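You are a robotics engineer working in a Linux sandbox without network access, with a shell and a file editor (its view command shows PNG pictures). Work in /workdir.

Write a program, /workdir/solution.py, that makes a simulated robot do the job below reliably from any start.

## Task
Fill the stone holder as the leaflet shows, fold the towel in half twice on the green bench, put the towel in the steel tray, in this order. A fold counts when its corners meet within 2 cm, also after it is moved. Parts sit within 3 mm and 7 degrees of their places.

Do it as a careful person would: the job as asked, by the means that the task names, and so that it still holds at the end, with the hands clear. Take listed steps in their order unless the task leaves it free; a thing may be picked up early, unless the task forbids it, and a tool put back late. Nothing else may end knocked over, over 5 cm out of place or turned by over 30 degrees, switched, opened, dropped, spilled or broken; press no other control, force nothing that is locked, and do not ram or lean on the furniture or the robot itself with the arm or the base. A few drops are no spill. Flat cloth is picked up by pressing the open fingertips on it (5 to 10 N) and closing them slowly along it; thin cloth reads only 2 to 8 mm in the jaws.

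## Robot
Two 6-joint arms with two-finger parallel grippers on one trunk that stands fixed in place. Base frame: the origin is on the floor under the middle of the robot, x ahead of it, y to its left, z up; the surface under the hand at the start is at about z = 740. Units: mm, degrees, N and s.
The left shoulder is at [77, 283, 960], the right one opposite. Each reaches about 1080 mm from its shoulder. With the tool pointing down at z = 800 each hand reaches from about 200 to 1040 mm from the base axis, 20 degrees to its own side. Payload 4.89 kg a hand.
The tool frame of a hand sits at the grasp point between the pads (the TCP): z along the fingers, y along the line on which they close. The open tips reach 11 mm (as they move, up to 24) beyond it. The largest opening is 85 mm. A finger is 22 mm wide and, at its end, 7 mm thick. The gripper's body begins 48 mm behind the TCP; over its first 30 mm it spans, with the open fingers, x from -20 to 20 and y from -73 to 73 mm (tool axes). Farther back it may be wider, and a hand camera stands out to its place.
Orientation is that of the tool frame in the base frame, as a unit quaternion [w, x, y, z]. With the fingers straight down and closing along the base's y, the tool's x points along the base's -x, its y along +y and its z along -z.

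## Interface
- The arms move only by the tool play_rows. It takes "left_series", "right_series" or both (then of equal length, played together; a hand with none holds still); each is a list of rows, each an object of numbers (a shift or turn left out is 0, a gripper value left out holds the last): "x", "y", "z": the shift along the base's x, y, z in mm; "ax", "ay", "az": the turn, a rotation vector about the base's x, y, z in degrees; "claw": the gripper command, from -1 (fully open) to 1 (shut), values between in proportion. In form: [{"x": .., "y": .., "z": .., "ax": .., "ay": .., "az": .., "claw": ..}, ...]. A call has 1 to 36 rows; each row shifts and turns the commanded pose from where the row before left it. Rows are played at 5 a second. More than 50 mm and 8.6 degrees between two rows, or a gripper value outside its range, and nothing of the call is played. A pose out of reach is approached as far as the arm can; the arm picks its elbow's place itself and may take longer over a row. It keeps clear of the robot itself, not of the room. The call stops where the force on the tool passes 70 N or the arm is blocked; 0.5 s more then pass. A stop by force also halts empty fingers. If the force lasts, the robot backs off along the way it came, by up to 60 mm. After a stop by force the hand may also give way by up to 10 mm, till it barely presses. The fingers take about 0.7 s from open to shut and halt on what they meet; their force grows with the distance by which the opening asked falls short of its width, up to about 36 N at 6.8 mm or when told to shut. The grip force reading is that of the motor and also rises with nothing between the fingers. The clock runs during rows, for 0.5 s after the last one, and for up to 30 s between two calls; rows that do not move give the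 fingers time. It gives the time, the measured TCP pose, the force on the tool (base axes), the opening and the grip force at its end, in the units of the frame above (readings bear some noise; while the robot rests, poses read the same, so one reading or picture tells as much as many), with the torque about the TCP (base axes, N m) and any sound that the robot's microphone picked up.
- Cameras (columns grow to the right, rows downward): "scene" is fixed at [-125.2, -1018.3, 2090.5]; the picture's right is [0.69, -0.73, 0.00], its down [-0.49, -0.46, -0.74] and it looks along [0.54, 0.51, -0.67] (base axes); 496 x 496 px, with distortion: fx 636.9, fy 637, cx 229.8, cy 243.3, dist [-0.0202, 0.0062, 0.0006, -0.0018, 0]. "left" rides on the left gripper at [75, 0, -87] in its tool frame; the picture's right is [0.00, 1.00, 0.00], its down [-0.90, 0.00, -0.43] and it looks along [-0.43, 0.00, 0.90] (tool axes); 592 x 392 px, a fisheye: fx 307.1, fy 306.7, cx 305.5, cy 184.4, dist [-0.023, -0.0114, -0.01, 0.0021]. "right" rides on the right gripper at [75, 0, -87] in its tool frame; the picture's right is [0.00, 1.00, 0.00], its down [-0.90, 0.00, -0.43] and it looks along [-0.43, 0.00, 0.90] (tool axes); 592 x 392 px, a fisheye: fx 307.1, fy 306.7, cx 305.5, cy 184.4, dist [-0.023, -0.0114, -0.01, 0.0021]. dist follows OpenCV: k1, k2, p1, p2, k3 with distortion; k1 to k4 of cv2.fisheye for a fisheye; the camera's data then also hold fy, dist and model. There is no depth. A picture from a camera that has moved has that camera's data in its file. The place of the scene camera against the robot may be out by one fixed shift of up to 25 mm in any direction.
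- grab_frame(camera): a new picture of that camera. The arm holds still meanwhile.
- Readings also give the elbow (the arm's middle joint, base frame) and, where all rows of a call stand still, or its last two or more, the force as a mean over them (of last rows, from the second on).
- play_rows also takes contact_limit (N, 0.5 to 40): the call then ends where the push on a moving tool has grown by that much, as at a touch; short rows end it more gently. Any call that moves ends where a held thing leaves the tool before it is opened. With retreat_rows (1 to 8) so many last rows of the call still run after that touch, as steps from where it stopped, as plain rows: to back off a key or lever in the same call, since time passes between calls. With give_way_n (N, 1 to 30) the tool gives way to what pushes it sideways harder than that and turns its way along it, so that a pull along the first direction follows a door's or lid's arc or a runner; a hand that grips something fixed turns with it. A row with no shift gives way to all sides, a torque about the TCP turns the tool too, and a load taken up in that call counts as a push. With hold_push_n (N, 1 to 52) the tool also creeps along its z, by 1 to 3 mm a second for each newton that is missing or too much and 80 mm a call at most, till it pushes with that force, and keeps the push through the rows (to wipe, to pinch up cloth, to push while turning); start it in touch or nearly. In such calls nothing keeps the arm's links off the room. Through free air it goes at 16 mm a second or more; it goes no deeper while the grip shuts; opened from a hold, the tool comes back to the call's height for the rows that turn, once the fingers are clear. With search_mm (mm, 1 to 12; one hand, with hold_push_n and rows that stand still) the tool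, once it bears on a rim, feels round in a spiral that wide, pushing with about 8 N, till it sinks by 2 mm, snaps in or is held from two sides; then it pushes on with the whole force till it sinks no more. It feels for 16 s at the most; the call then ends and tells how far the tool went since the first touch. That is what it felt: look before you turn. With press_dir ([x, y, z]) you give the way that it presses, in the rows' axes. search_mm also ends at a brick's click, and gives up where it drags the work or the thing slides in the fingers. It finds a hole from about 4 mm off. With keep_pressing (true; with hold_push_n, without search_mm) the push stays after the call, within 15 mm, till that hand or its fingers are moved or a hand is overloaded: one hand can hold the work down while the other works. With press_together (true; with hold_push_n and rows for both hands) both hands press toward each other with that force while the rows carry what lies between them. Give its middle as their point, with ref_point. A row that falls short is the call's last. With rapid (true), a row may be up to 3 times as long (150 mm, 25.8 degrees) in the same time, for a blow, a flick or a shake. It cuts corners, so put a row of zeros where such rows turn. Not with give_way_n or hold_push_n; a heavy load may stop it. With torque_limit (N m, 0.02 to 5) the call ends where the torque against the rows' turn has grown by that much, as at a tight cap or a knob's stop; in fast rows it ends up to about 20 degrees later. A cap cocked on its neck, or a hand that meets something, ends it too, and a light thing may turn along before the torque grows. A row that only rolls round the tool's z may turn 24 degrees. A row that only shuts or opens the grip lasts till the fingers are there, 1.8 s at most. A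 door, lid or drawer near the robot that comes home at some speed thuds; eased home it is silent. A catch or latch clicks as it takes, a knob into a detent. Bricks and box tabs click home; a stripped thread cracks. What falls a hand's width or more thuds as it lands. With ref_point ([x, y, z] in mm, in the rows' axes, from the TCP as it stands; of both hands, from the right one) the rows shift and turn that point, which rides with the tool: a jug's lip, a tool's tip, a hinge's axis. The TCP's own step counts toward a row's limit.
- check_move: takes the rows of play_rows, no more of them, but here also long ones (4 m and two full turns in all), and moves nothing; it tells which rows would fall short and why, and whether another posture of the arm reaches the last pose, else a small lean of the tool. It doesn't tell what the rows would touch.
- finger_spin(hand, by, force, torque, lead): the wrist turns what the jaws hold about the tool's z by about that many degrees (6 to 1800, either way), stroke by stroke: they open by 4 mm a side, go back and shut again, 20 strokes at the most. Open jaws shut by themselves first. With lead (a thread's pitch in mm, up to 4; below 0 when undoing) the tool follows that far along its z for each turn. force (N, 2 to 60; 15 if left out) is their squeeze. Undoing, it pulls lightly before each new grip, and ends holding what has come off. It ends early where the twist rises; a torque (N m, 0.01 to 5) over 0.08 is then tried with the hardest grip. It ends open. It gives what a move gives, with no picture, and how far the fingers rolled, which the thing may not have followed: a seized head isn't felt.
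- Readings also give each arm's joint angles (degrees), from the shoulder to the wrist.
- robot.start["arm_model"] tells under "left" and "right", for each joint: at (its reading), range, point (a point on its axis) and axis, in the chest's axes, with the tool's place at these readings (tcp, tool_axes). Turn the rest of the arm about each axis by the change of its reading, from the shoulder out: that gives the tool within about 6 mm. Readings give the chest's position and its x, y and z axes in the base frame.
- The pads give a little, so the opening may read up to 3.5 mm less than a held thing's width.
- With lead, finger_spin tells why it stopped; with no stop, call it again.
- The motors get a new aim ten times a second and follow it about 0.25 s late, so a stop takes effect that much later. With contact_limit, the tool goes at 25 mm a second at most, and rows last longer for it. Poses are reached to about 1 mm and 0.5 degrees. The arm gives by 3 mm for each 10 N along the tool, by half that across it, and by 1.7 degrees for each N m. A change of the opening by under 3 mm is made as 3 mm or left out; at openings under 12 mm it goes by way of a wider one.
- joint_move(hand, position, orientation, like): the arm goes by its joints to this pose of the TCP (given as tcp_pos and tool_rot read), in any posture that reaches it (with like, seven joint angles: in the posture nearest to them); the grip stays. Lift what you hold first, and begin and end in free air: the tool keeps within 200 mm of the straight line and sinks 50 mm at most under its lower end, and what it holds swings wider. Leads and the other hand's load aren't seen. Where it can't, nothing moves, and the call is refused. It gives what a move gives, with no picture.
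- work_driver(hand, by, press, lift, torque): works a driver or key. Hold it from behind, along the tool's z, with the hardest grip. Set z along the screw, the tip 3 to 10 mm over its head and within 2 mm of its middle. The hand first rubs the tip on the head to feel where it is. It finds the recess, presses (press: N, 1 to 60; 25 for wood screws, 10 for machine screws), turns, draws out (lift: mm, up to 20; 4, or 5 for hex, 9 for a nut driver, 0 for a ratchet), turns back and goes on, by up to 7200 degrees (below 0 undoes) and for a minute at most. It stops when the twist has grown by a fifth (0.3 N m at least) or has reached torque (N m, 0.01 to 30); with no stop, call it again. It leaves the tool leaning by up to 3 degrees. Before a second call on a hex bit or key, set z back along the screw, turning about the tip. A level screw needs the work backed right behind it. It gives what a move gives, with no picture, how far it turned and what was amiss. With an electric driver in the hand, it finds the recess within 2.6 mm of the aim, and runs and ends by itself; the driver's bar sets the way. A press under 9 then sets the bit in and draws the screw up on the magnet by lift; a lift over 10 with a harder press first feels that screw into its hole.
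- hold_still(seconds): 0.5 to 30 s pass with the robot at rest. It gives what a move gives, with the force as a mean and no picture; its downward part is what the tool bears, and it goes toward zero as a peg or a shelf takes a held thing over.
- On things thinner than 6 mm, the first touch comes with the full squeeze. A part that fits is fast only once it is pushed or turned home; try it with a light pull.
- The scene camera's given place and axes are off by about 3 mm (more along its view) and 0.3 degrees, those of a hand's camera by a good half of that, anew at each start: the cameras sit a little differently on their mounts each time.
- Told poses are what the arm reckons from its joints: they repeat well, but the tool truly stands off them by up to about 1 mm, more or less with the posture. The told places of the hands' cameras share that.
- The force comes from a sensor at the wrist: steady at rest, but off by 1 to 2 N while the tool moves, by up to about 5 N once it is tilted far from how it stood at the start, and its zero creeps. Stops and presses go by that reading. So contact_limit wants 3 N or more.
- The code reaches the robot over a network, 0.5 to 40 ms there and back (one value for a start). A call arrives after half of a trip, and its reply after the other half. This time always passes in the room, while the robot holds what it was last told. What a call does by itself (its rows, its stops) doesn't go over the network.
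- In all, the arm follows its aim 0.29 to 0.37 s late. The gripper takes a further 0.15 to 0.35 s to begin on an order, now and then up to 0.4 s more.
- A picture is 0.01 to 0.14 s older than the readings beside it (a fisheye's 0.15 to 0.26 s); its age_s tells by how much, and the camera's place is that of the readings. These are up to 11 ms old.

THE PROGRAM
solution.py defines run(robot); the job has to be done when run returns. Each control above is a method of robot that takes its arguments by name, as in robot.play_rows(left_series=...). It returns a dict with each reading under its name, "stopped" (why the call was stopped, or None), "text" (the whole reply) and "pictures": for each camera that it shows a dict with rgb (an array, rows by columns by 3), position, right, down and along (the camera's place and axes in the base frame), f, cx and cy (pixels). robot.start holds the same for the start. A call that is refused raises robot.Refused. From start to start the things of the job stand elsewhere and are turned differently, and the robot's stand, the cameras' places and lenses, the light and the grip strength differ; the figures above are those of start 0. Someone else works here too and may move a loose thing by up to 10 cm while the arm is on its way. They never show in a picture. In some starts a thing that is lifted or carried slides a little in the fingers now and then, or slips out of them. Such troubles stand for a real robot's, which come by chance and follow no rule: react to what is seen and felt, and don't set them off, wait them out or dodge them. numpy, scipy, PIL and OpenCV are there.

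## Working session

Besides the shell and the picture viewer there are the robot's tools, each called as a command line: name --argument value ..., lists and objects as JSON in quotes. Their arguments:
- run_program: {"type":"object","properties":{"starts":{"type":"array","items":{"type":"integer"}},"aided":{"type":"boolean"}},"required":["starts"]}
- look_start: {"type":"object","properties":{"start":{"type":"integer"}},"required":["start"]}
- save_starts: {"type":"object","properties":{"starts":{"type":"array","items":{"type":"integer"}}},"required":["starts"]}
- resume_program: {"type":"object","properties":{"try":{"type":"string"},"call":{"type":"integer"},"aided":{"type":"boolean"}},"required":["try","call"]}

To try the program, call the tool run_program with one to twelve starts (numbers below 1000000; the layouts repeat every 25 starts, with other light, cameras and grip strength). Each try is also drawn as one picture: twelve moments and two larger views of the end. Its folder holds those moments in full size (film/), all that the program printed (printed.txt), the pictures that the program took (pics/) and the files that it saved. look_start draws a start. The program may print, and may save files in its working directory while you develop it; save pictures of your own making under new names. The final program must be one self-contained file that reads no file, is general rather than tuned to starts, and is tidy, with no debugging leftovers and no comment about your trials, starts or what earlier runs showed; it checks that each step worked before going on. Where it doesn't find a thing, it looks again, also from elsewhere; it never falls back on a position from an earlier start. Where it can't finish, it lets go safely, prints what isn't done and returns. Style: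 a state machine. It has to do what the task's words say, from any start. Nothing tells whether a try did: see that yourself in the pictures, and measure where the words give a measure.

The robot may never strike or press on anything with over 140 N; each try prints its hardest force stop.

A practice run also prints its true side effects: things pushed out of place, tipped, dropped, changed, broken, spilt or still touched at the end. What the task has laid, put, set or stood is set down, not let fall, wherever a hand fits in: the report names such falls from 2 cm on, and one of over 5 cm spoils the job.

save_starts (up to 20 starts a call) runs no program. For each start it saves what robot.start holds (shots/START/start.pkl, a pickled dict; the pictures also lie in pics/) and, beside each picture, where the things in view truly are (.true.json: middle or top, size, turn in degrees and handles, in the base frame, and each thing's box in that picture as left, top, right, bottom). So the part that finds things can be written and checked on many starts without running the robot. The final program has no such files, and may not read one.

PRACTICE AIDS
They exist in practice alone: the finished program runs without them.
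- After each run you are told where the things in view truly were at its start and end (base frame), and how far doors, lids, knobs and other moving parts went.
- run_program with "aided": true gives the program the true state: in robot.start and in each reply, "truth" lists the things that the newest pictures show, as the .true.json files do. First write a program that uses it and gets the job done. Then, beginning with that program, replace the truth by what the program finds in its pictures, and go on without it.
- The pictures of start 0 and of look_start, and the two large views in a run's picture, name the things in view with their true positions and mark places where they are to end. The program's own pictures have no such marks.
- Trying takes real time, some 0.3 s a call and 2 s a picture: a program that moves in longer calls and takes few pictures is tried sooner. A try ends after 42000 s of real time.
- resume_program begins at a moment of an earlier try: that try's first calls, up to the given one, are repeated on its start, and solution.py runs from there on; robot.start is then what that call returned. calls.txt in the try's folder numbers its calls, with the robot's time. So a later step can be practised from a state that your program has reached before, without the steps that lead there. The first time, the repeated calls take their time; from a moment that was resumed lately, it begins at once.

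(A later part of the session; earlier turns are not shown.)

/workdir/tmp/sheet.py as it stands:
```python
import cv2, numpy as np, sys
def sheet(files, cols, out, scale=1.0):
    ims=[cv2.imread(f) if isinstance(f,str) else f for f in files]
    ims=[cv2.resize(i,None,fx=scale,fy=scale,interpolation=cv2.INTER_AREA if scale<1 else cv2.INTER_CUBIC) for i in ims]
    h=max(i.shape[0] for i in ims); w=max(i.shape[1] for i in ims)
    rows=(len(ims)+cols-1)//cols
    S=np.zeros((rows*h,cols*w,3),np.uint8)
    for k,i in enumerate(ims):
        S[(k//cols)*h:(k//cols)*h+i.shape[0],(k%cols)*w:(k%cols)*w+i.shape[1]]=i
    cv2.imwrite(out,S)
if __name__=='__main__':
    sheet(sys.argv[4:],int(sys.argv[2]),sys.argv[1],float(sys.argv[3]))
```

View /workdir/tmp/s3.png

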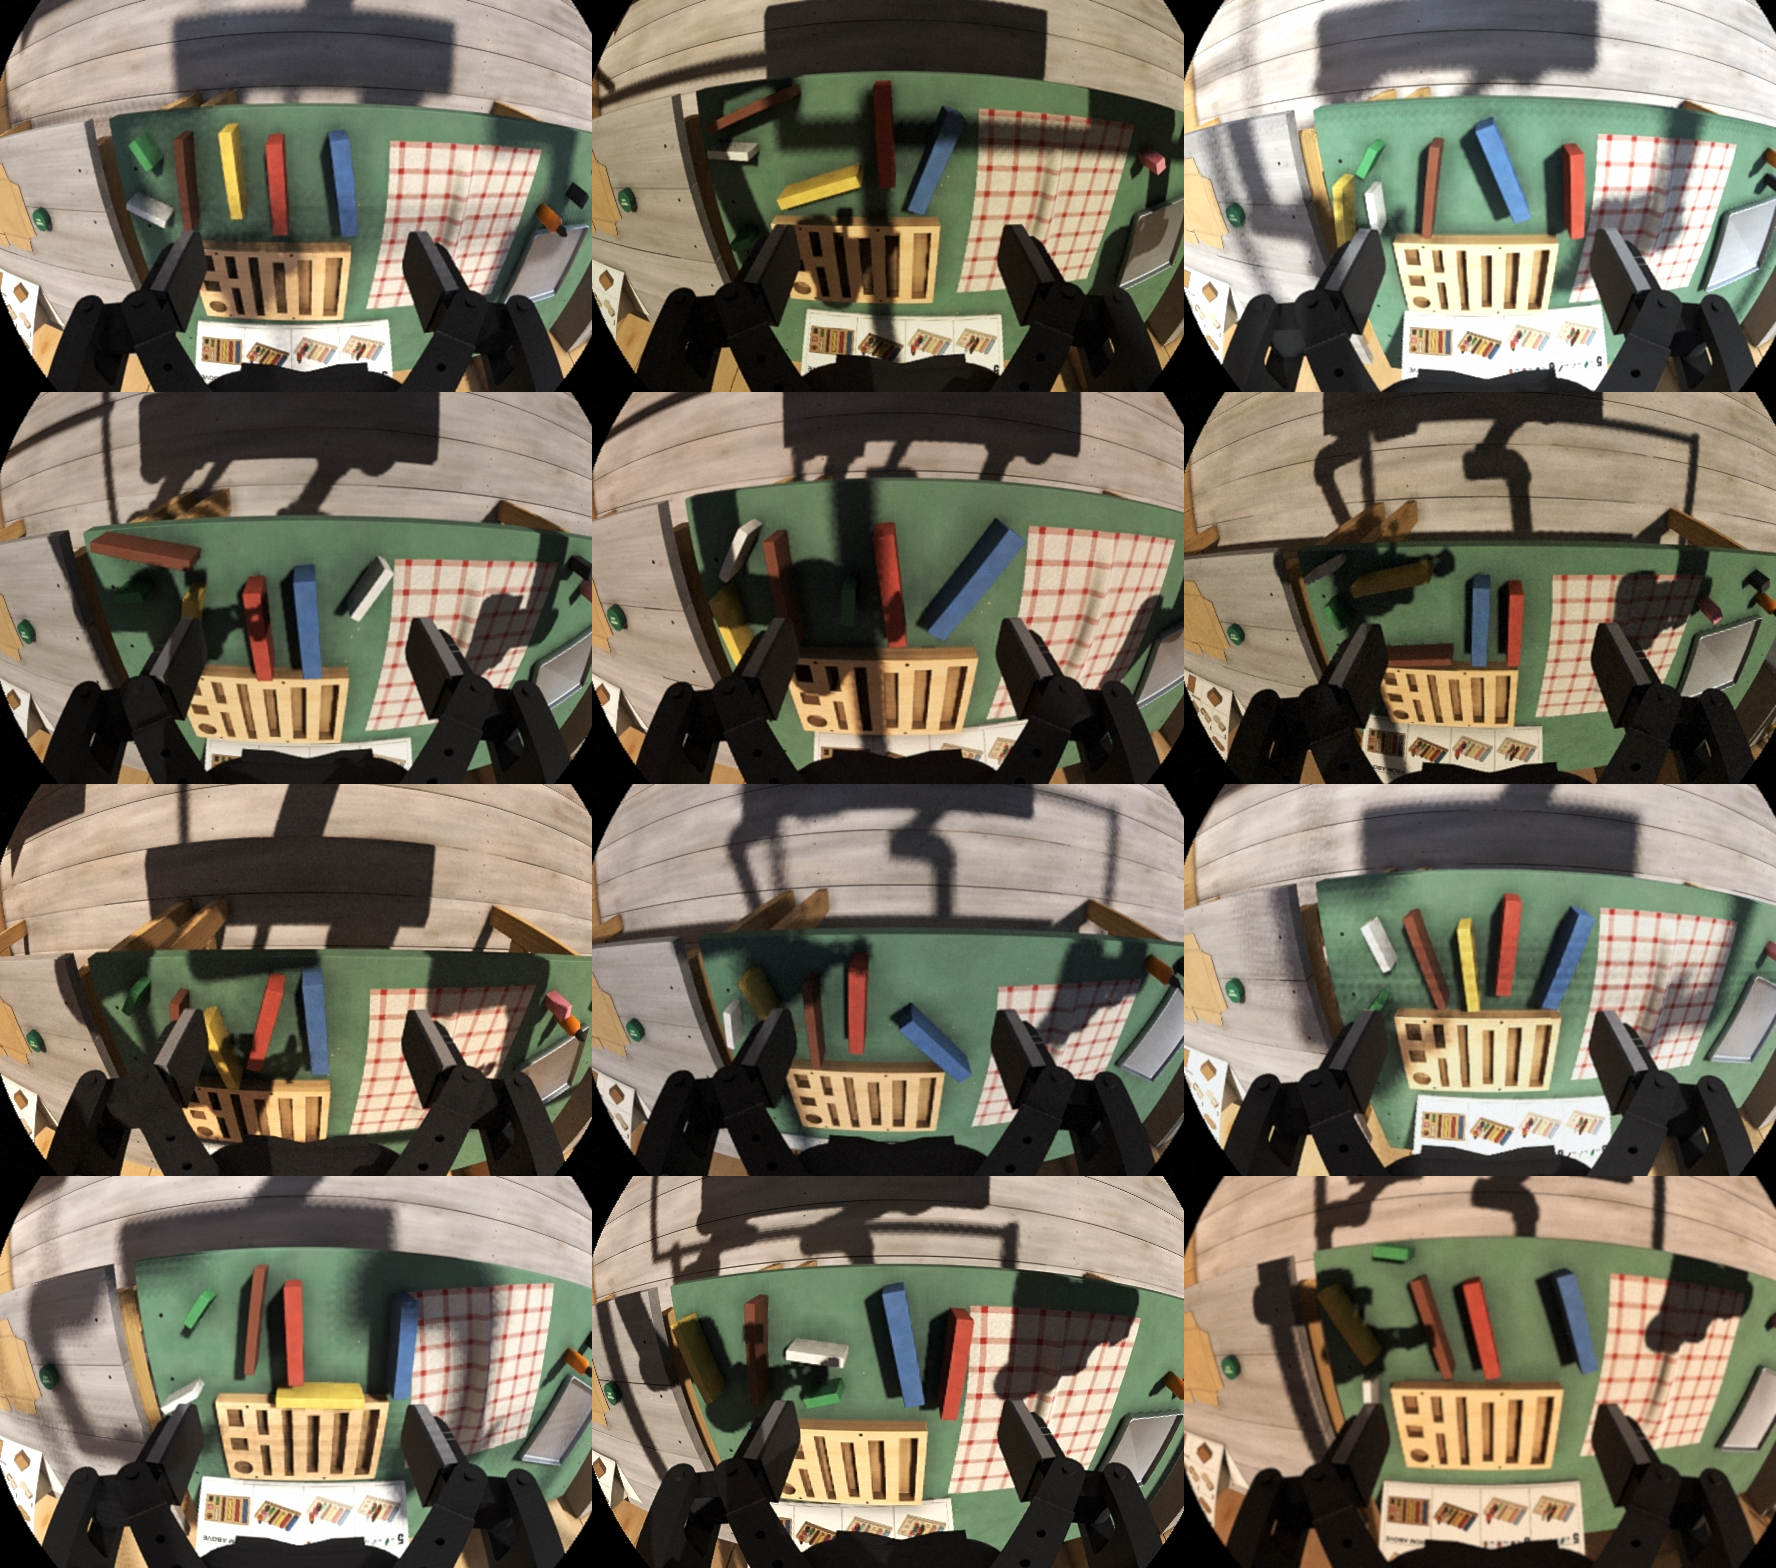

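```bash
cd /workdir; python3 -c "
import json,pickle
names=set()
for i in range(25):
    th={}
    for k in (i,i+25):
      for c in ['scene','left','right']:
        try:
          for t in json.load(open(f'shots/{k}/pics/000_{c}.true.json'))['things']: th[t['name']]=t
        except Exception: pass
    names|=set(th)
    s=''
    for n in ['coarse water stone','medium water stone','fine water stone','leather strop','long slip stone','short slip stone','rubbing stone','polishing bar','honing oil flask','steel tray','towel']:
        t=th.get(n)
        c=t.get('centre',t.get('top')) if t else None
        s+=('%4d,%4d,%4d|'%(c[0],c[1],t.get('yaw',0)) if t else '              |')
    print('%2d'%i,s)
    if i<3: print(th.get('green bench'))
    if th['towel']['top_z']!=759: print(th['towel'])
print(names)
"
```

```text
 0  738,-145, -81| 739,-237, -88| 717,-300, -88| 735,-377, -94| 784,-456, -27| 683,-439, 120| 762, 380,  61| 672, 482, -26| 808, 287, -75| 972, 396, -90| 855,  80,   0|
{'name': 'green bench', 'top': [985.0, 80.0, 740.0], 'size': [1180.0, 690.0], 'yaw': -90.0}
 1  699,-141,  71| 661,-208, -88| 740,-306,  17| 617,-401,  17| 680,-445,  -5| 845,-464,  24| 778, 635,  69| 684, 283, -54| 613, 435, 148| 902, 448, -78| 805,  80,   0|
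{'name': 'green bench', 'top': [935.0, 80.0, 740.0], 'size': [1180.0, 690.0], 'yaw': -90.0}
 2  680,-268, -68| 714,-161, -82| 757,-530,  80| 710,-374,  80| 745,-470,  88| 659,-465,  55| 697, 347, 175| 688, 529,  87| 640, 316, -51| 869, 341, -81| 805,  30,   0|
{'name': 'green bench', 'top': [935.0, 30.0, 740.0], 'size': [1180.0, 690.0], 'yaw': -90.0}
 3  711,-235, -86| 721,-298, -88| 722,-398,-108| 604,-446, -12| 659,-162,  61| 664,-475,   8| 624, 239,-179| 672, 301,  42| 695, 488,   5| 913, 381, -69| 805,  30,   0|
 4  689,-250,  57| 697,-342, -84| 772,-562,  95| 708,-472, -89| 650,-526,-127| 716,-391, -97| 607, 386,-120| 725, 458, -51| 734, 316,  17| 911, 319, -77| 805, -20,   0|
 5  751,-142, -93| 756, -87,  90| 673,-278,-169| 827,-266,   5| 656,-399,-157| 739,-393, -66| 681, 459,-150| 739, 307,-139| 734, 518,  74| 916, 451, -82| 855, 130,   0|
 6  720,-101, -85| 722,-172,-106| 773,-241, -79| 753,-305,-100| 829,-379,  56| 682,-367,-128| 699, 555, 157| 706, 342, 109| 745, 397,  76| 934, 474, -68| 855, 130,   0|
 7  749,-143, 132| 677,-258,  85| 687,-397, -70| 712,-327, -93| 722,-475,  77| 884,-447, -60| 619, 397, -64| 621, 481,  83| 617, 270,-173| 813, 446,-117| 833, 109,   0|
 8  702,-232,-106| 682,-317, -94| 714,-371, -85| 706,-433, -74| 681,-506, 110| 790,-531,  48| 667, 399,  97| 675, 282,  49| 685, 495,-154| 877, 324,-103| 805, -20,   0|
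 9  713,-118, -87| 693,-272, -89| 794,-236,  -2| 675,-326, -99| 802,-458,  29| 656,-405,-129| 692, 378,  66| 641, 458, -93| 732, 297,  45|              | 789,  68,   0|
{'name': 'towel', 'centre': [789.0, 68.0, 742.0], 'corners': [[590.0, 193.0, 741.0], [637.0, -111.0, 742.0], [989.0, -57.0, 741.0], [940.0, 250.0, 742.0]], 'top_z': 760.0, 'own_corners': [[590.0, 193.0, 741.0], [637.0, -111.0, 742.0], [989.0, -57.0, 741.0], [940.0, 250.0, 742.0]], 'lies_open': 0.96, 'box': [336, 138, 511, 322]}
10  675,-160, 101| 702, -96,  86| 691,-465, 103| 683,-358, -99| 685,-271,  -9| 746,-269,-167| 765, 474, 109| 741, 613,  74| 746, 388,  36|              | 805,  80,   0|
11  695,-219, 110| 707,-351, -78| 695,-552, 119| 705,-420, -75| 818,-538, -99| 594,-472, 169| 678, 388, -78| 667, 293, -33| 697, 502, 166| 915, 361,-102| 802,  -7,   0|
12  683,-138, -97| 698,-210, -74| 805,-450,  14| 699,-318, -82| 699,-384,  87| 659,-449,-171| 679, 268,-115| 692, 348,  45| 653, 443, 125|              | 805,  80,   0|
13  699,-311, -92| 717,-401,  86| 754,-531,-169| 700,-438, -90| 661,-244, -91| 805,-553,  -5| 675, 232,  94| 757, 185, -51| 644, 493,  13| 927, 337, -84| 785,  11,   0|
14  714,-133, -86| 712, -60,  75| 705,-188, -90| 622,-294,  -9| 699,-297,  22| 794,-407,  72| 732, 573, -40| 649, 482, 169| 645, 368, 145| 914, 455, -98| 805, 130,   0|
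15  728,-223, -67| 702,-391, -83| 696,-510,  15| 605,-388,  -1| 614,-522,  44| 828,-518,-115| 726, 271,-134| 626, 218,-104| 712, 398, -66|              | 787,   2,   0|
16  759,-146,  92| 727,-222, -67| 718,-300, -88| 735,-437,-118| 727,-529,  83| 861,-508,-167| 697, 264, 115| 683, 368, -63| 712, 443,-139| 907, 396, -84| 830,  59,   0|
17  790,-184, -62| 774,-434, -61| 675,-358,-173| 734,-506,  94| 776,-336, -39| 687,-167,   7| 682, 419,-158| 797, 554,  42| 737, 256,  -2| 919, 339,-100| 855,  30,   0|
18  700,-275, -90| 712,-322, -87| 708,-383, -88| 738,-557, -65| 712,-446, 140| 757,-193, -60| 628, 192, 163| 688, 299,-164| 643, 459,-137| 926, 314,-113| 792,   6,   0|
19  693,-316, -64| 695,-214,  75| 671,-457,  83| 753,-557,  79| 778,-441, 166| 663,-394, -89| 733, 378, -62| 698, 191,-166| 634, 433, 171|              | 805, -20,   0|
20  691,-235, -87| 673,-317, -88| 789,-334, 179| 720,-467,-152| 742,-169, 105| 624,-447,  56| 732, 283,  19| 664, 235, -94| 653, 499, -92|              | 796,  53,   0|
21  678,-173, -79| 671,-239, -95| 676,-288, -86| 689,-340, -94| 689,-420, -75| 795,-425,-103| 657, 259, 110| 721, 274,-141| 671, 355, -36| 906, 462, -73| 844, 102,   0|
{'name': 'towel', 'centre': [844.0, 102.0, 742.0], 'corners': [[667.0, 261.0, 741.0], [665.0, -52.0, 741.0], [1021.0, -56.0, 741.0], [1024.0, 256.0, 742.0]], 'top_z': 757.0, 'own_corners': [[667.0, 261.0, 741.0], [665.0, -52.0, 741.0], [1021.0, -56.0, 741.0], [1024.0, 256.0, 742.0]], 'lies_open': 0.96, 'box': [406, 180, 565, 327]}
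22  731,-271,  77| 692,-343, -88| 700,-387, -90| 690,-559, 102| 694,-438, -59| 647,-486, -90| 663, 213, -56| 634, 296,  36| 590, 476, -98| 843, 287, -95| 805, -20,   0|
23  730, -57, -92| 704,-177, -94| 914,-366,-111| 678,-229, -85| 675,-336,  61| 668,-276, -82| 727, 369,  -4| 677, 472,  82| 624, 581,-128| 886, 551,-102| 818, 203,   0|
{'name': 'towel', 'centre': [818.0, 203.0, 742.0], 'corners': [[641.0, 358.0, 741.0], [643.0, 46.0, 741.0], [998.0, 50.0, 741.0], [995.0, 360.0, 742.0]], 'top_z': 760.0, 'own_corners': [[641.0, 358.0, 741.0], [643.0, 46.0, 741.0], [998.0, 50.0, 741.0], [995.0, 360.0, 742.0]], 'lies_open': 0.95, 'box': [393, 167, 553, 317]}
24  745,-226, -83| 741,-305, -93| 723,-533,  99| 771,-436, -52| 696,-355, -91| 745,-162, -23| 675, 264, -63| 733, 218, -28| 673, 369,-144| 933, 391, -59| 855,  30,   0|
{'polishing bar', 'rubbing stone', 'cloth tray', 'short slip stone', 'towel', 'fine water stone', 'medium water stone', 'honing oil flask', 'green bench', 'steel tray', 'coarse water stone', 'leather strop', 'long slip stone'}
```

look_start --start 9

```text
time: 0.0
left_tcp_pos: [628.7, 304.0, 1074.4]
left_tool_rot: [0.0, -0.001, 1.0, 0.0]
left_contact_force: [0.0, 0.0, 0.0]
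left_moment: [0.0, 0.0, 0.0]
left_width: 85.2
left_grip_force: 0.0
left_joint angles: [-1.8, 10.5, 0.0, 88.5, 99.0, 90.0, -1.8]
left_elbow: [137.1, 415.0, 1378.1]
right_tcp_pos: [621.5, -259.5, 1073.2]
right_tool_rot: [0.0, 0.0, 1.0, 0.0]
right_contact_force: [0.0, 0.0, 0.0]
right_moment: [0.0, 0.0, 0.0]
right_width: 85.2
right_grip_force: 0.0
right_joint angles: [2.7, 11.0, 0.0, 88.1, 99.1, 90.0, 2.7]
right_elbow: [141.1, -408.9, 1376.9]
chest position: [0.0, 0.1, 960.1]
chest axes: [[1.0, 0.0, 0.0], [0.0, 1.0, 0.0], [0.0, 0.0, 1.0]]
pictures: runs/003_start9/pics/000_scene.png, runs/003_start9/pics/000_right.png, runs/003_start9/pics/000_left.png
```

```bash
cd /workdir; python3 tmp/sheet.py tmp/s4.png 2 1.6 runs/003_start9/pics/000_scene.png runs/003_start9/pics/000_right.png runs/003_start9/pics/000_left.png; python3 - <<'E'
import cv2
i=cv2.imread('/workdir/shots/9/pics/000_scene.png')
cv2.imwrite('/workdir/tmp/a.png',cv2.resize(i[0:230,150:400],None,fx=5,fy=5,interpolation=cv2.INTER_CUBIC))
E
```

```text
(no output)
```

View /workdir/tmp/s4.png

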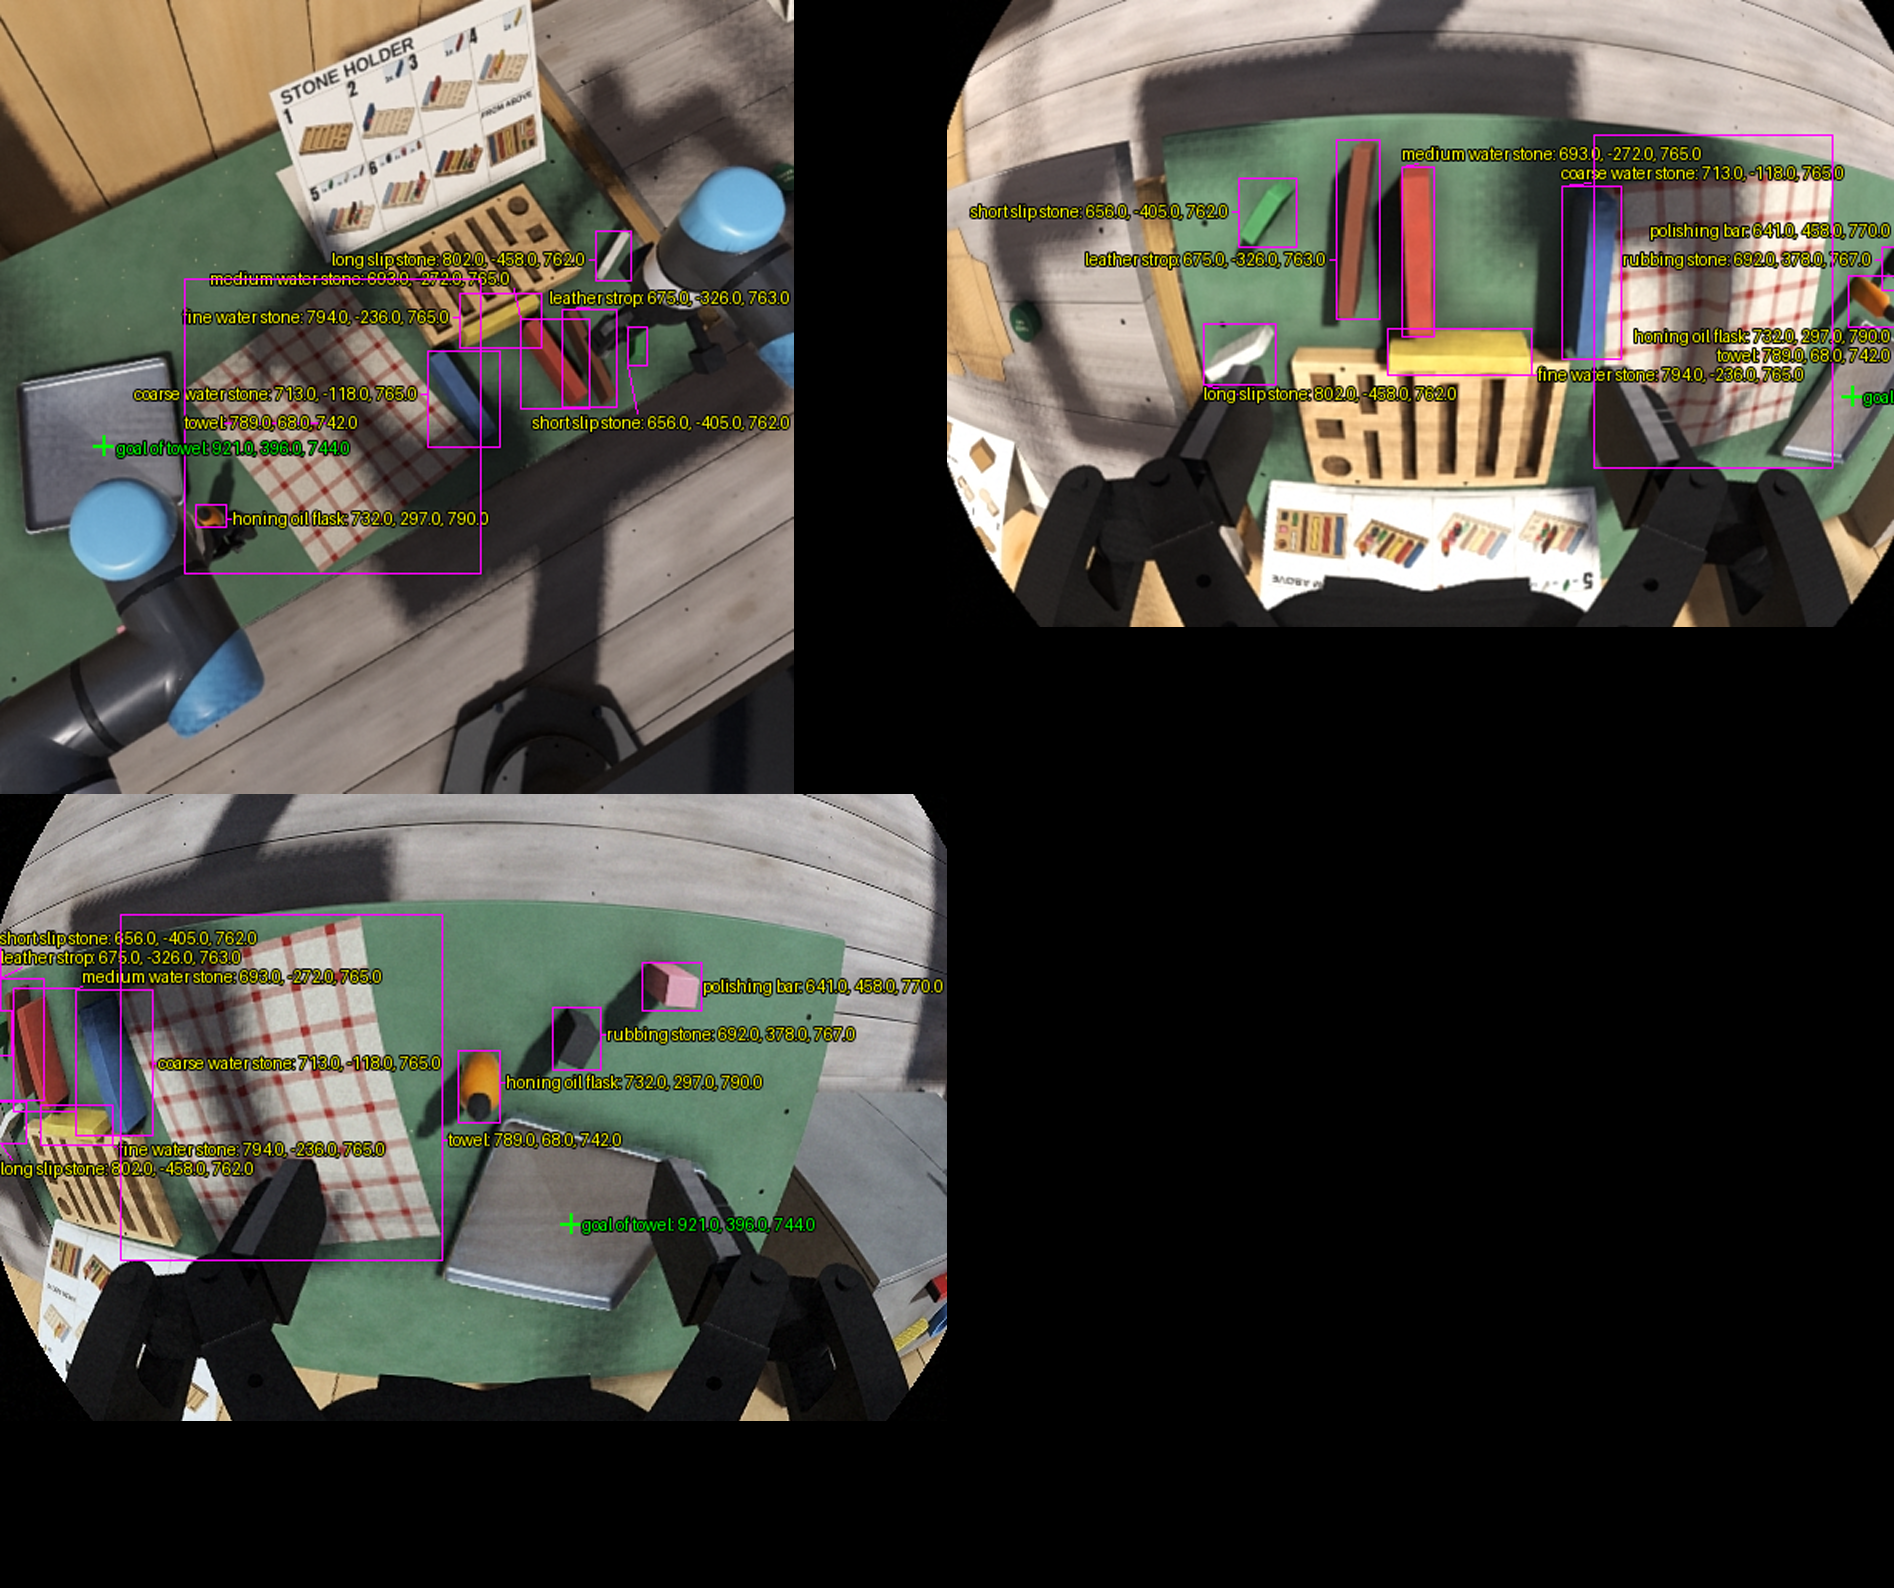

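View /workdir/tmp/a.png

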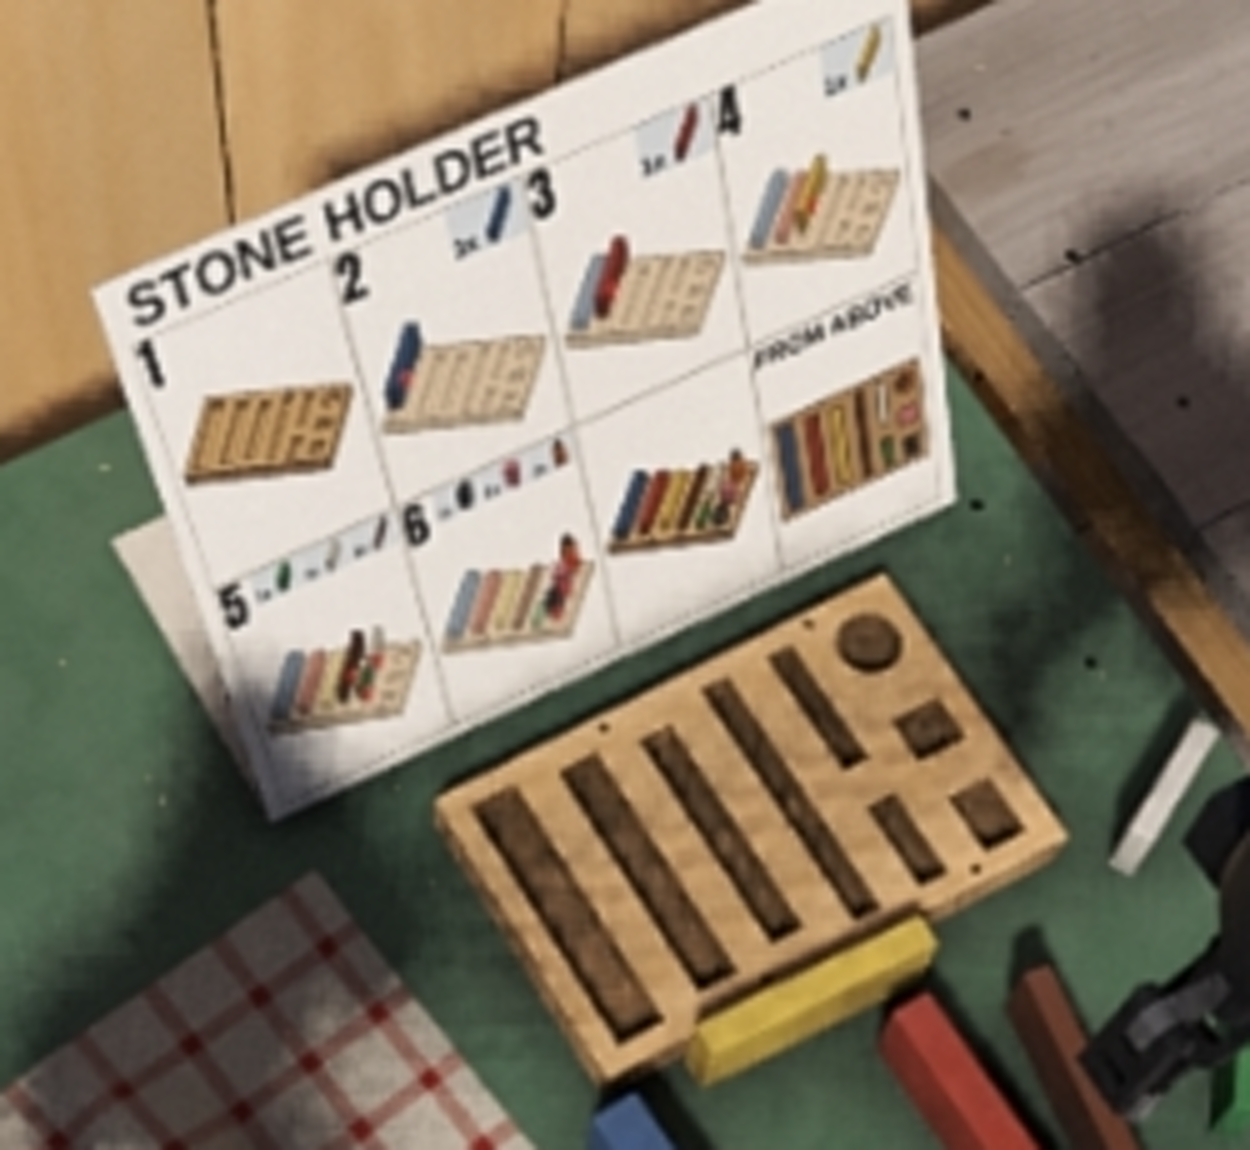

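```bash
cd /workdir
cat > solution.py <<'E'
import numpy as np, time, math
from scipy.spatial.transform import Rotation as Rot

def q2R(q): return Rot.from_quat([q[1],q[2],q[3],q[0]]).as_matrix()
DOWN=np.array([[-1.,0,0],[0,1,0],[0,0,-1]])
def tool(yaw=0,tilt=0):
    return Rot.from_euler('z',yaw,degrees=True).as_matrix()@Rot.from_euler('y',-tilt,degrees=True).as_matrix()@DOWN

def run(robot):
    st={'r':robot.start}
    def rows(h,p,R,claw=None,step=45):
        p0=np.array(st['r'][h+'_tcp_pos']);R0=q2R(st['r'][h+'_tool_rot'])
        d=np.array(p,float)-p0; rv=Rot.from_matrix(R@R0.T).as_rotvec(degrees=True)
        n=max(1,math.ceil(np.linalg.norm(d)/step),math.ceil(np.linalg.norm(rv)/8))
        r=dict(x=d[0]/n,y=d[1]/n,z=d[2]/n,ax=rv[0]/n,ay=rv[1]/n,az=rv[2]/n)
        if claw is not None: r['claw']=claw
        return [dict(r) for _ in range(n)]
    def go(h,p,yaw=0,tilt=0,claw=None,show=False):
        t=time.time()
        r=robot.play_rows(**{h+'_series':rows(h,p,tool(yaw,tilt),claw)})
        st['r']=r
        print('go',h,p,yaw,tilt,'->',r[h+'_tcp_pos'],r[h+'_tool_rot'],r[h+'_width'],r[h+'_joint angles'],r['stopped'],r['time'],'real',round(time.time()-t,2),list(r.get('pictures',{})))
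        if show: print(r['text'],list(r))
    def pic(c,show=False):
        t=time.time(); r=robot.grab_frame(camera=c)
        print('pic',r.get('time'),round(time.time()-t,2),r['pictures'][c]['position'])
        if show: print(r['text'],list(r))
    go('right',[800,-240,950],show=True); pic('right',True)
    print(robot.check_move(right_series=[dict(x=200,z=-100)]))
    go('right',[900,-240,900],claw=1); pic('right')
    go('right',[900,-240,860],0,10); pic('right')
    go('right',[930,-160,850],0,20); pic('right')
    go('right',[930,-320,850],0,20); pic('right')
    go('right',[900,-240,880],90,0); pic('right')
    go('right',[900,-240,880],0,0)
    go('right',[900,-240,880],-90,0); pic('right')
    go('right',[900,-240,900],0,40); pic('right')
    go('right',[950,-160,900],0,40); pic('right')
    go('right',[950,-320,900],0,40); pic('right')
    go('right',[750,-300,900],0,0)
    for c in (0.5,0,-0.5,0.3,0.6,0.8,1):
        go('right',[750,-300,900],0,0,c)
        r=robot.hold_still(seconds=1); print(c,r['right_width'],r['right_grip_force'],r['right_tcp_pos']); st['r']=r
    pic('right')
    go('right',[750,-300,900],0,0,-1); robot.hold_still(seconds=1); pic('right'); pic('scene')
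E
```

```text
(no output)
```

run_program --starts '[0]' --aided true

```text
start 0: the program ran to its end; ended at 49 s after 42 calls; force stops 0; side effects: none; picture: runs/004_start0/film.png
truly, at the start (base frame, mm): coarse water stone middle [738.0, -145.0, 765.0], turned -81.0 degrees; medium water stone middle [739.0, -237.0, 765.0], turned -88.0 degrees; fine water stone middle [717.0, -300.0, 765.0], turned -88.0 degrees; leather strop middle [735.0, -377.0, 763.0], turned -94.0 degrees; long slip stone middle [784.0, -456.0, 762.0], turned -27.0 degrees; short slip stone middle [683.0, -439.0, 762.0], turned 120.0 degrees; rubbing stone middle [762.0, 380.0, 767.0], turned 61.0 degrees; polishing bar middle [672.0, 482.0, 770.0], turned -26.0 degrees; honing oil flask middle [808.0, 287.0, 790.0], turned -75.0 degrees; towel middle [855.0, 80.0, 742.0], its own corners [[678.0, 236.0, 741.0], [678.0, -76.0, 741.0], [1033.0, -75.0, 741.0], [1033.0, 236.0, 742.0]], 96% lying open; cloth tray top [972.0, 396.0, 744.0], turned -90.0 degrees; steel tray middle [972.0, 396.0, 751.0], turned -90.0 degrees
truly, at the end (base frame, mm): coarse water stone middle [738.0, -145.0, 765.0], turned -81.0 degrees; medium water stone middle [739.0, -237.0, 765.0], turned -88.0 degrees; fine water stone middle [717.0, -300.0, 765.0], turned -88.0 degrees; leather strop middle [735.0, -377.0, 763.0], turned -94.0 degrees; long slip stone middle [784.0, -456.0, 762.0], turned -27.0 degrees; short slip stone middle [683.0, -439.0, 762.0], turned 120.0 degrees; rubbing stone middle [762.0, 380.0, 767.0], turned 61.0 degrees; polishing bar middle [672.0, 482.0, 770.0], turned -26.0 degrees; honing oil flask middle [808.0, 287.0, 790.0], turned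 -75.0 degrees; towel middle [855.0, 80.0, 742.0], its own corners [[678.0, 236.0, 741.0], [678.0, -76.0, 741.0], [1033.0, -75.0, 741.0], [1033.0, 236.0, 742.0]], 96% lying open; green bench top [985.0, 80.0, 740.0], turned -90.0 degrees; cloth tray top [972.0, 396.0, 744.0], turned -90.0 degrees; steel tray middle [972.0, 396.0, 751.0], turned -90.0 degrees; stone holder leaflet middle [1177.0, -227.0, 873.0], turned -88.0 degrees
ht [900, -240, 880] -90 0 -> [900.4, -240.2, 880.6] [0.0, 0.706, 0.708, -0.001] 0.0 [3.1, 58.4, 0.0, 40.3, 98.6, 90.1, 93.0] None 16.7 real 5.78 []
pic None 0.98 [ 901.1 -165.8  967.4]
go right [900, -240, 900] 0 40 -> [900.2, -240.5, 900.2] [0.341, 0.0, 0.94, -0.001] 0.0 [3.8, 45.8, 0.0, 81.0, 166.7, 92.5, 2.9] None 20.2 real 6.14 []
pic None 1.68 [ 787.1 -240.8  918.4]
go right [950, -160, 900] 0 40 -> [949.5, -159.9, 899.6] [0.34, 0.003, 0.94, 0.0] 0.0 [9.6, 54.3, 0.0, 63.9, 157.6, 96.1, 7.7] None 21.4 real 2.19 []
pic None 0.96 [ 836.8 -159.8  918.4]
go right [950, -320, 900] 0 40 -> [950.1, -320.5, 900.2] [0.342, -0.002, 0.94, 0.003] 0.0 [-2.8, 49.6, 0.0, 73.5, 163.1, 87.7, -2.3] None 22.9 real 2.79 []
pic None 0.96 [ 837.2 -321.9  918.4]
go right [750, -300, 900] 0 0 -> [750.3, -298.6, 900.6] [0.004, -0.002, 1.0, 0.001] 0.0 [-1.1, 33.4, 0.0, 82.8, 116.7, 89.9, -1.3] None 24.7 real 3.21 []
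go right [750, -300, 900] 0 0 -> [750.5, -300.3, 899.3] [-0.001, 0.003, 1.0, -0.003] 20.7 [-1.1, 33.7, 0.0, 82.3, 116.0, 90.3, -0.8] None 26.2 real 2.43 []
0.5 20.7 0.1 [750.5, -300.3, 899.3]
go right [750, -300, 900] 0 0 -> [749.4, -300.9, 900.7] [-0.003, -0.002, 1.0, 0.0] 42.9 [-1.2, 33.6, 0.0, 82.1, 115.4, 90.0, -1.5] None 29.1 real 1.98 []
0 42.9 0.0 [749.4, -300.9, 900.6]
go right [750, -300, 900] 0 0 -> [750.1, -300.2, 899.4] [0.0, -0.002, 1.0, 0.003] 63.9 [-1.3, 33.6, 0.0, 82.5, 116.0, 89.6, -1.5] None 32.1 real 1.97 []
-0.5 63.9 0.0 [750.1, -300.2, 899.4]
go right [750, -300, 900] 0 0 -> [750.3, -298.9, 900.2] [-0.001, 0.003, 1.0, -0.003] 30.0 [-1.0, 33.7, 0.0, 82.2, 115.8, 90.3, -0.7] None 35.0 real 1.94 []
0.3 30.0 0.1 [750.3, -298.9, 900.3]
go right [750, -300, 900] 0 0 -> [750.1, -300.4, 900.5] [0.003, 0.003, 1.0, 0.001] 16.8 [-1.2, 33.5, 0.0, 82.6, 116.4, 89.9, -1.0] None 38.0 real 2.05 []
0.6 16.8 0.1 [750.1, -300.4, 900.5]
go right [750, -300, 900] 0 0 -> [749.4, -299.9, 899.3] [0.003, -0.002, 1.0, 0.001] 8.1 [-1.2, 33.5, 0.0, 82.8, 116.5, 89.9, -1.4] None 41.0 real 2.55 []
0.8 8.1 0.0 [749.4, -299.9, 899.3]
go right [750, -300, 900] 0 0 -> [750.2, -300.4, 900.3] [-0.005, -0.002, 1.0, 0.0] 0.0 [-1.2, 33.8, 0.0, 81.8, 115.1, 90.0, -1.5] None 43.9 real 2.26 []
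1 0.0 29.0 [750.2, -300.4, 900.3]
pic None 0.99 [ 676.6 -301.5  988.3]
go right [750, -300, 900] 0 0 -> [749.8, -299.9, 900.0] [0.002, 0.0, 1.0, 0.0] 85.2 [-1.2, 33.5, 0.0, 82.7, 116.4, 90.0, -1.1] None 46.9 real 2.12 []
pic None 0.92 [ 675.2 -300.2  987. ]
pic None 0.53 [ -125.2 -1018.3  2090.5]
```

```bash
cd /workdir; ls runs/004_start0 runs/004_start0/pics; head -c 5000 runs/004_start0/printed.txt; head -5 runs/004_start0/calls.txt
```

```text
runs/004_start0:
calls.txt
film
film.png
pics
printed.txt
solution.py

runs/004_start0/pics:
000_left.json
000_left.png
000_right.json
000_right.png
000_scene.json
000_scene.png
002_right.json
002_right.png
005_right.json
005_right.png
007_right.json
007_right.png
010_right.json
010_right.png
012_right.json
012_right.png
014_right.json
014_right.png
018_right.json
018_right.png
021_right.json
021_right.png
023_right.json
023_right.png
025_right.json
025_right.png
045_right.json
045_right.png
048_right.json
048_right.png
049_scene.json
049_scene.png
go right [800, -240, 950] 0 0 -> [800.4, -240.0, 949.9] [-0.002, 0.0, 1.0, 0.0] 85.2 [3.5, 39.6, 0.0, 64.5, 103.9, 90.0, 3.5] None 1.6 real 2.98 []
time: 1.6
left_tcp_pos: [657.2, 359.7, 1021.6]
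left_tool_rot: [0.0, 0.0, 1.0, 0.0]
left_contact_force: [0.1, 0.4, 0.2]
left_moment: [-0.05, 0.02, 0.0]
left_width: 85.2
left_grip_force: 0.0
left_joint angles: [-7.1, 14.8, 0.0, 91.1, 105.8, 90.0, -7.1]
left_elbow: [169.2, 427.1, 1371.1]
right_tcp_pos: [800.4, -240.0, 949.9]
right_tool_rot: [-0.002, 0.0, 1.0, 0.0]
right_contact_force: [-0.2, 0.0, -0.3]
right_moment: [0.0, 0.0, 0.0]
right_width: 85.2
right_grip_force: 0.2
right_joint angles: [3.5, 39.6, 0.0, 64.5, 103.9, 90.0, 3.5]
right_elbow: [330.0, -395.9, 1287.0]
right joints allow a turn about the tool's z of: [170.0, -170.0]
chest position: [-0.2, 0.0, 960.0]
chest axes: [[1.0, 0.0, 0.0003], [0.0, 1.0, -0.0001], [-0.0003, 0.0001, 1.0]] ['stopped', 'text', 'time', 'left_tcp_pos', 'left_tool_rot', 'left_contact_force', 'left_moment', 'left_width', 'left_grip_force', 'left_joint angles', 'left_elbow', 'right_tcp_pos', 'right_tool_rot', 'right_contact_force', 'right_moment', 'right_width', 'right_grip_force', 'right_joint angles', 'right_elbow', "right joints allow a turn about the tool's z of", 'chest position', 'chest axes', 'truth', 'pictures']
pic None 2.1 [ 726.2 -240.4 1036.9]
taken ['stopped', 'text', 'taken', 'truth', 'pictures']
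{'stopped': None, 'text': 'right hand would fall short: row 1 (row 1: joint 3 at its end (1 is at the shoulder); short by 50.0 mm and 0.0 degrees; no clear posture reaches the last pose from here; it does with the tool turned by [21.0, -21.0, 0.0] degrees about the base axes)', 'right hand would fall short': 'row 1 (row 1: joint 3 at its end (1 is at the shoulder); short by 50.0 mm and 0.0 degrees; no clear posture reaches the last pose from here; it does with the tool turned by [21.0, -21.0, 0.0] degrees about the base axes)', 'truth': [{'name': 'coarse water stone', 'centre': [738.0, -145.0, 765.0], 'size': [26.0, 150.0, 50.0], 'yaw': -81.0, 'tilt': 0, 'foot_top_z': [740.0, 790.0]}, {'name': 'medium water stone', 'centre': [739.0, -237.0, 765.0], 'size': [22.0, 140.0, 50.0], 'yaw': -88.0, 'tilt': 0, 'foot_top_z': [740.0, 790.0]}, {'name': 'fine water stone', 'centre': [717.0, -300.0, 765.0], 'size': [18.0, 130.0, 50.0], 'yaw': -88.0, 'tilt': 0, 'foot_top_z': [740.0, 790.0]}, {'name': 'leather strop', 'centre': [735.0, -377.0, 763.0], 'size': [15.0, 150.0, 46.0], 'yaw': -94.0, 'tilt': 0, 'foot_top_z': [740.0, 786.0]}, {'name': 'long slip stone', 'centre': [784.0, -456.0, 762.0], 'size': [14.0, 75.0, 44.0], 'yaw': -27.0, 'tilt': 0, 'foot_top_z': [740.0, 784.0]}, {'name': 'short slip stone', 'centre': [683.0, -439.0, 762.0], 'size': [16.0, 50.0, 44.0], 'yaw': 120.0, 'tilt': 0, 'foot_top_z': [740.0, 784.0]}, {'name': 'rubbing stone', 'centre': [762.0, 380.0, 767.0], 'size': [24.0, 34.0, 55.0], 'yaw': 61.0, 'tilt': 0, 'foot_top_z': [740.0, 795.0]}, {'name': 'polishing bar', 'centre': [672.0, 482.0, 770.0], 'size': [28.0, 26.0, 60.0], 'yaw': -26.0, 'tilt': 0, 'foot_top_z': [740.0, 800.0]}, {'name': 'honing oil flask', 'centre': [808.0, 287.0, 790.0], 'size': [34.0, 34.0, 100.0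], 'yaw': -75.0, 'tilt': 0, 'foot_top_z': [740.0, 840.0]}, {'name': 'towel', 'centre': [855.0, 80.0, 742.0], 'corners': [[678.0, 236.0, 741.0], [678.0, -76.0, 741.0], [1033.0, -75.0, 741.0], [1033.0, 236.0, 742.0]], 'top_z': 759.0, 'own_corners': [[678.0, 236.0, 741.0], [678.0, -76.0, 741.0], [1033.0, -75.0, 741.0], [1033.0, 236.0, 742.0]], 'lies_open': 0.96}, {'name': 'green bench', 'top': [985.0, 80.0, 740.0], 'size': [1180.0, 690.0], 'yaw': -90.0}, {'name': 'cloth tray', 'top': [972.0, 396.0, 744.0], 'size': [229.0, 229.0], 'yaw': -90.0}, {'name': 'stone holder leaflet', 'centre': [1177.0, -227.0, 873.0], 'size': [420.0, 193.0, 265.0], 'yaw': -88.0, 'tilt': 0, 'foot_top_z': [740.0, 1005.0]}, {'name': 'steel tray', 'centre': [972.0, 396.0, 751.0], 'size': [235.0, 235.0, 22.0], 'yaw': -90.0, 'tilt': 0, 'foot_top_z': [740.0, 762.0]}], 'pictures': {}}
go right [900, -240, 900] 0 0 -> [899.3, -239.9, 900.0] [0.002, 0.001, 1.0, 0.001] 0.0 [3.1, 57.4, 0.0, 39.6, 97.2, 89.9, 3.1] None 3.7 real 4.43 []
pic None 0.99 [ 824.5 -240.6  986.9]
go right [900, -240, 860] 0 10 -> [900.6, -240.1, 860.4] [0.087, 0.0, 0.996, -0.002] 0.0 [3.3, 53.2, 0.0, 56.6, 119.7, 90.8, 3.3] None 5.0 real 2.54 []
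pic None 1.21 [ 812.2 -240.3  933.1]
go right [930, -160, 850] 0 20 -> [930.0, -160.3, 849.3] [0.17, 0.001, 0.985, 0.0] 0.0 [9.0, 57.9, 0.0, 53.4, 130.7, 93.1, 8.6] None 6.0 real 2.41 []
pic None 1.93 [ 830.7 -160.2  906.5]
go right [930, -320, 850] 0 20 -> [930.3, -320.1, 850.9] [0.178, -0.001, 0.984, 0.001] 0.0 [-2.5, 52.4, 0.0, 64.4, 137.3, 89.0, -2.4] None 7.5 real 3.07 []
pic None 1.08 [ 829.9 -320.9  906.1]
go right [900, -240, 880] 90 0 -> [900.1, -239.4, 878.9] [0.001, 0.707, -0.707, -0.001] 0.0 [3.2, 58.4, 0.0, 40.6, 98.9, 90.0, -86.9] None 10.6 real 6.61 []
pic None 1.84 [ 91 1.6 s play_rows
2 1.7 s grab_frame
3 1.7 s check_move
4 3.7 s play_rows
5 3.8 s grab_frame
```

```bash
cd /workdir; python3 tmp/sheet.py tmp/s5.png 3 1.1 runs/004_start0/pics/0{02,05,07,10,12,14,18,21,23,25,45,48}_right.png
```

```text
(no output)
```

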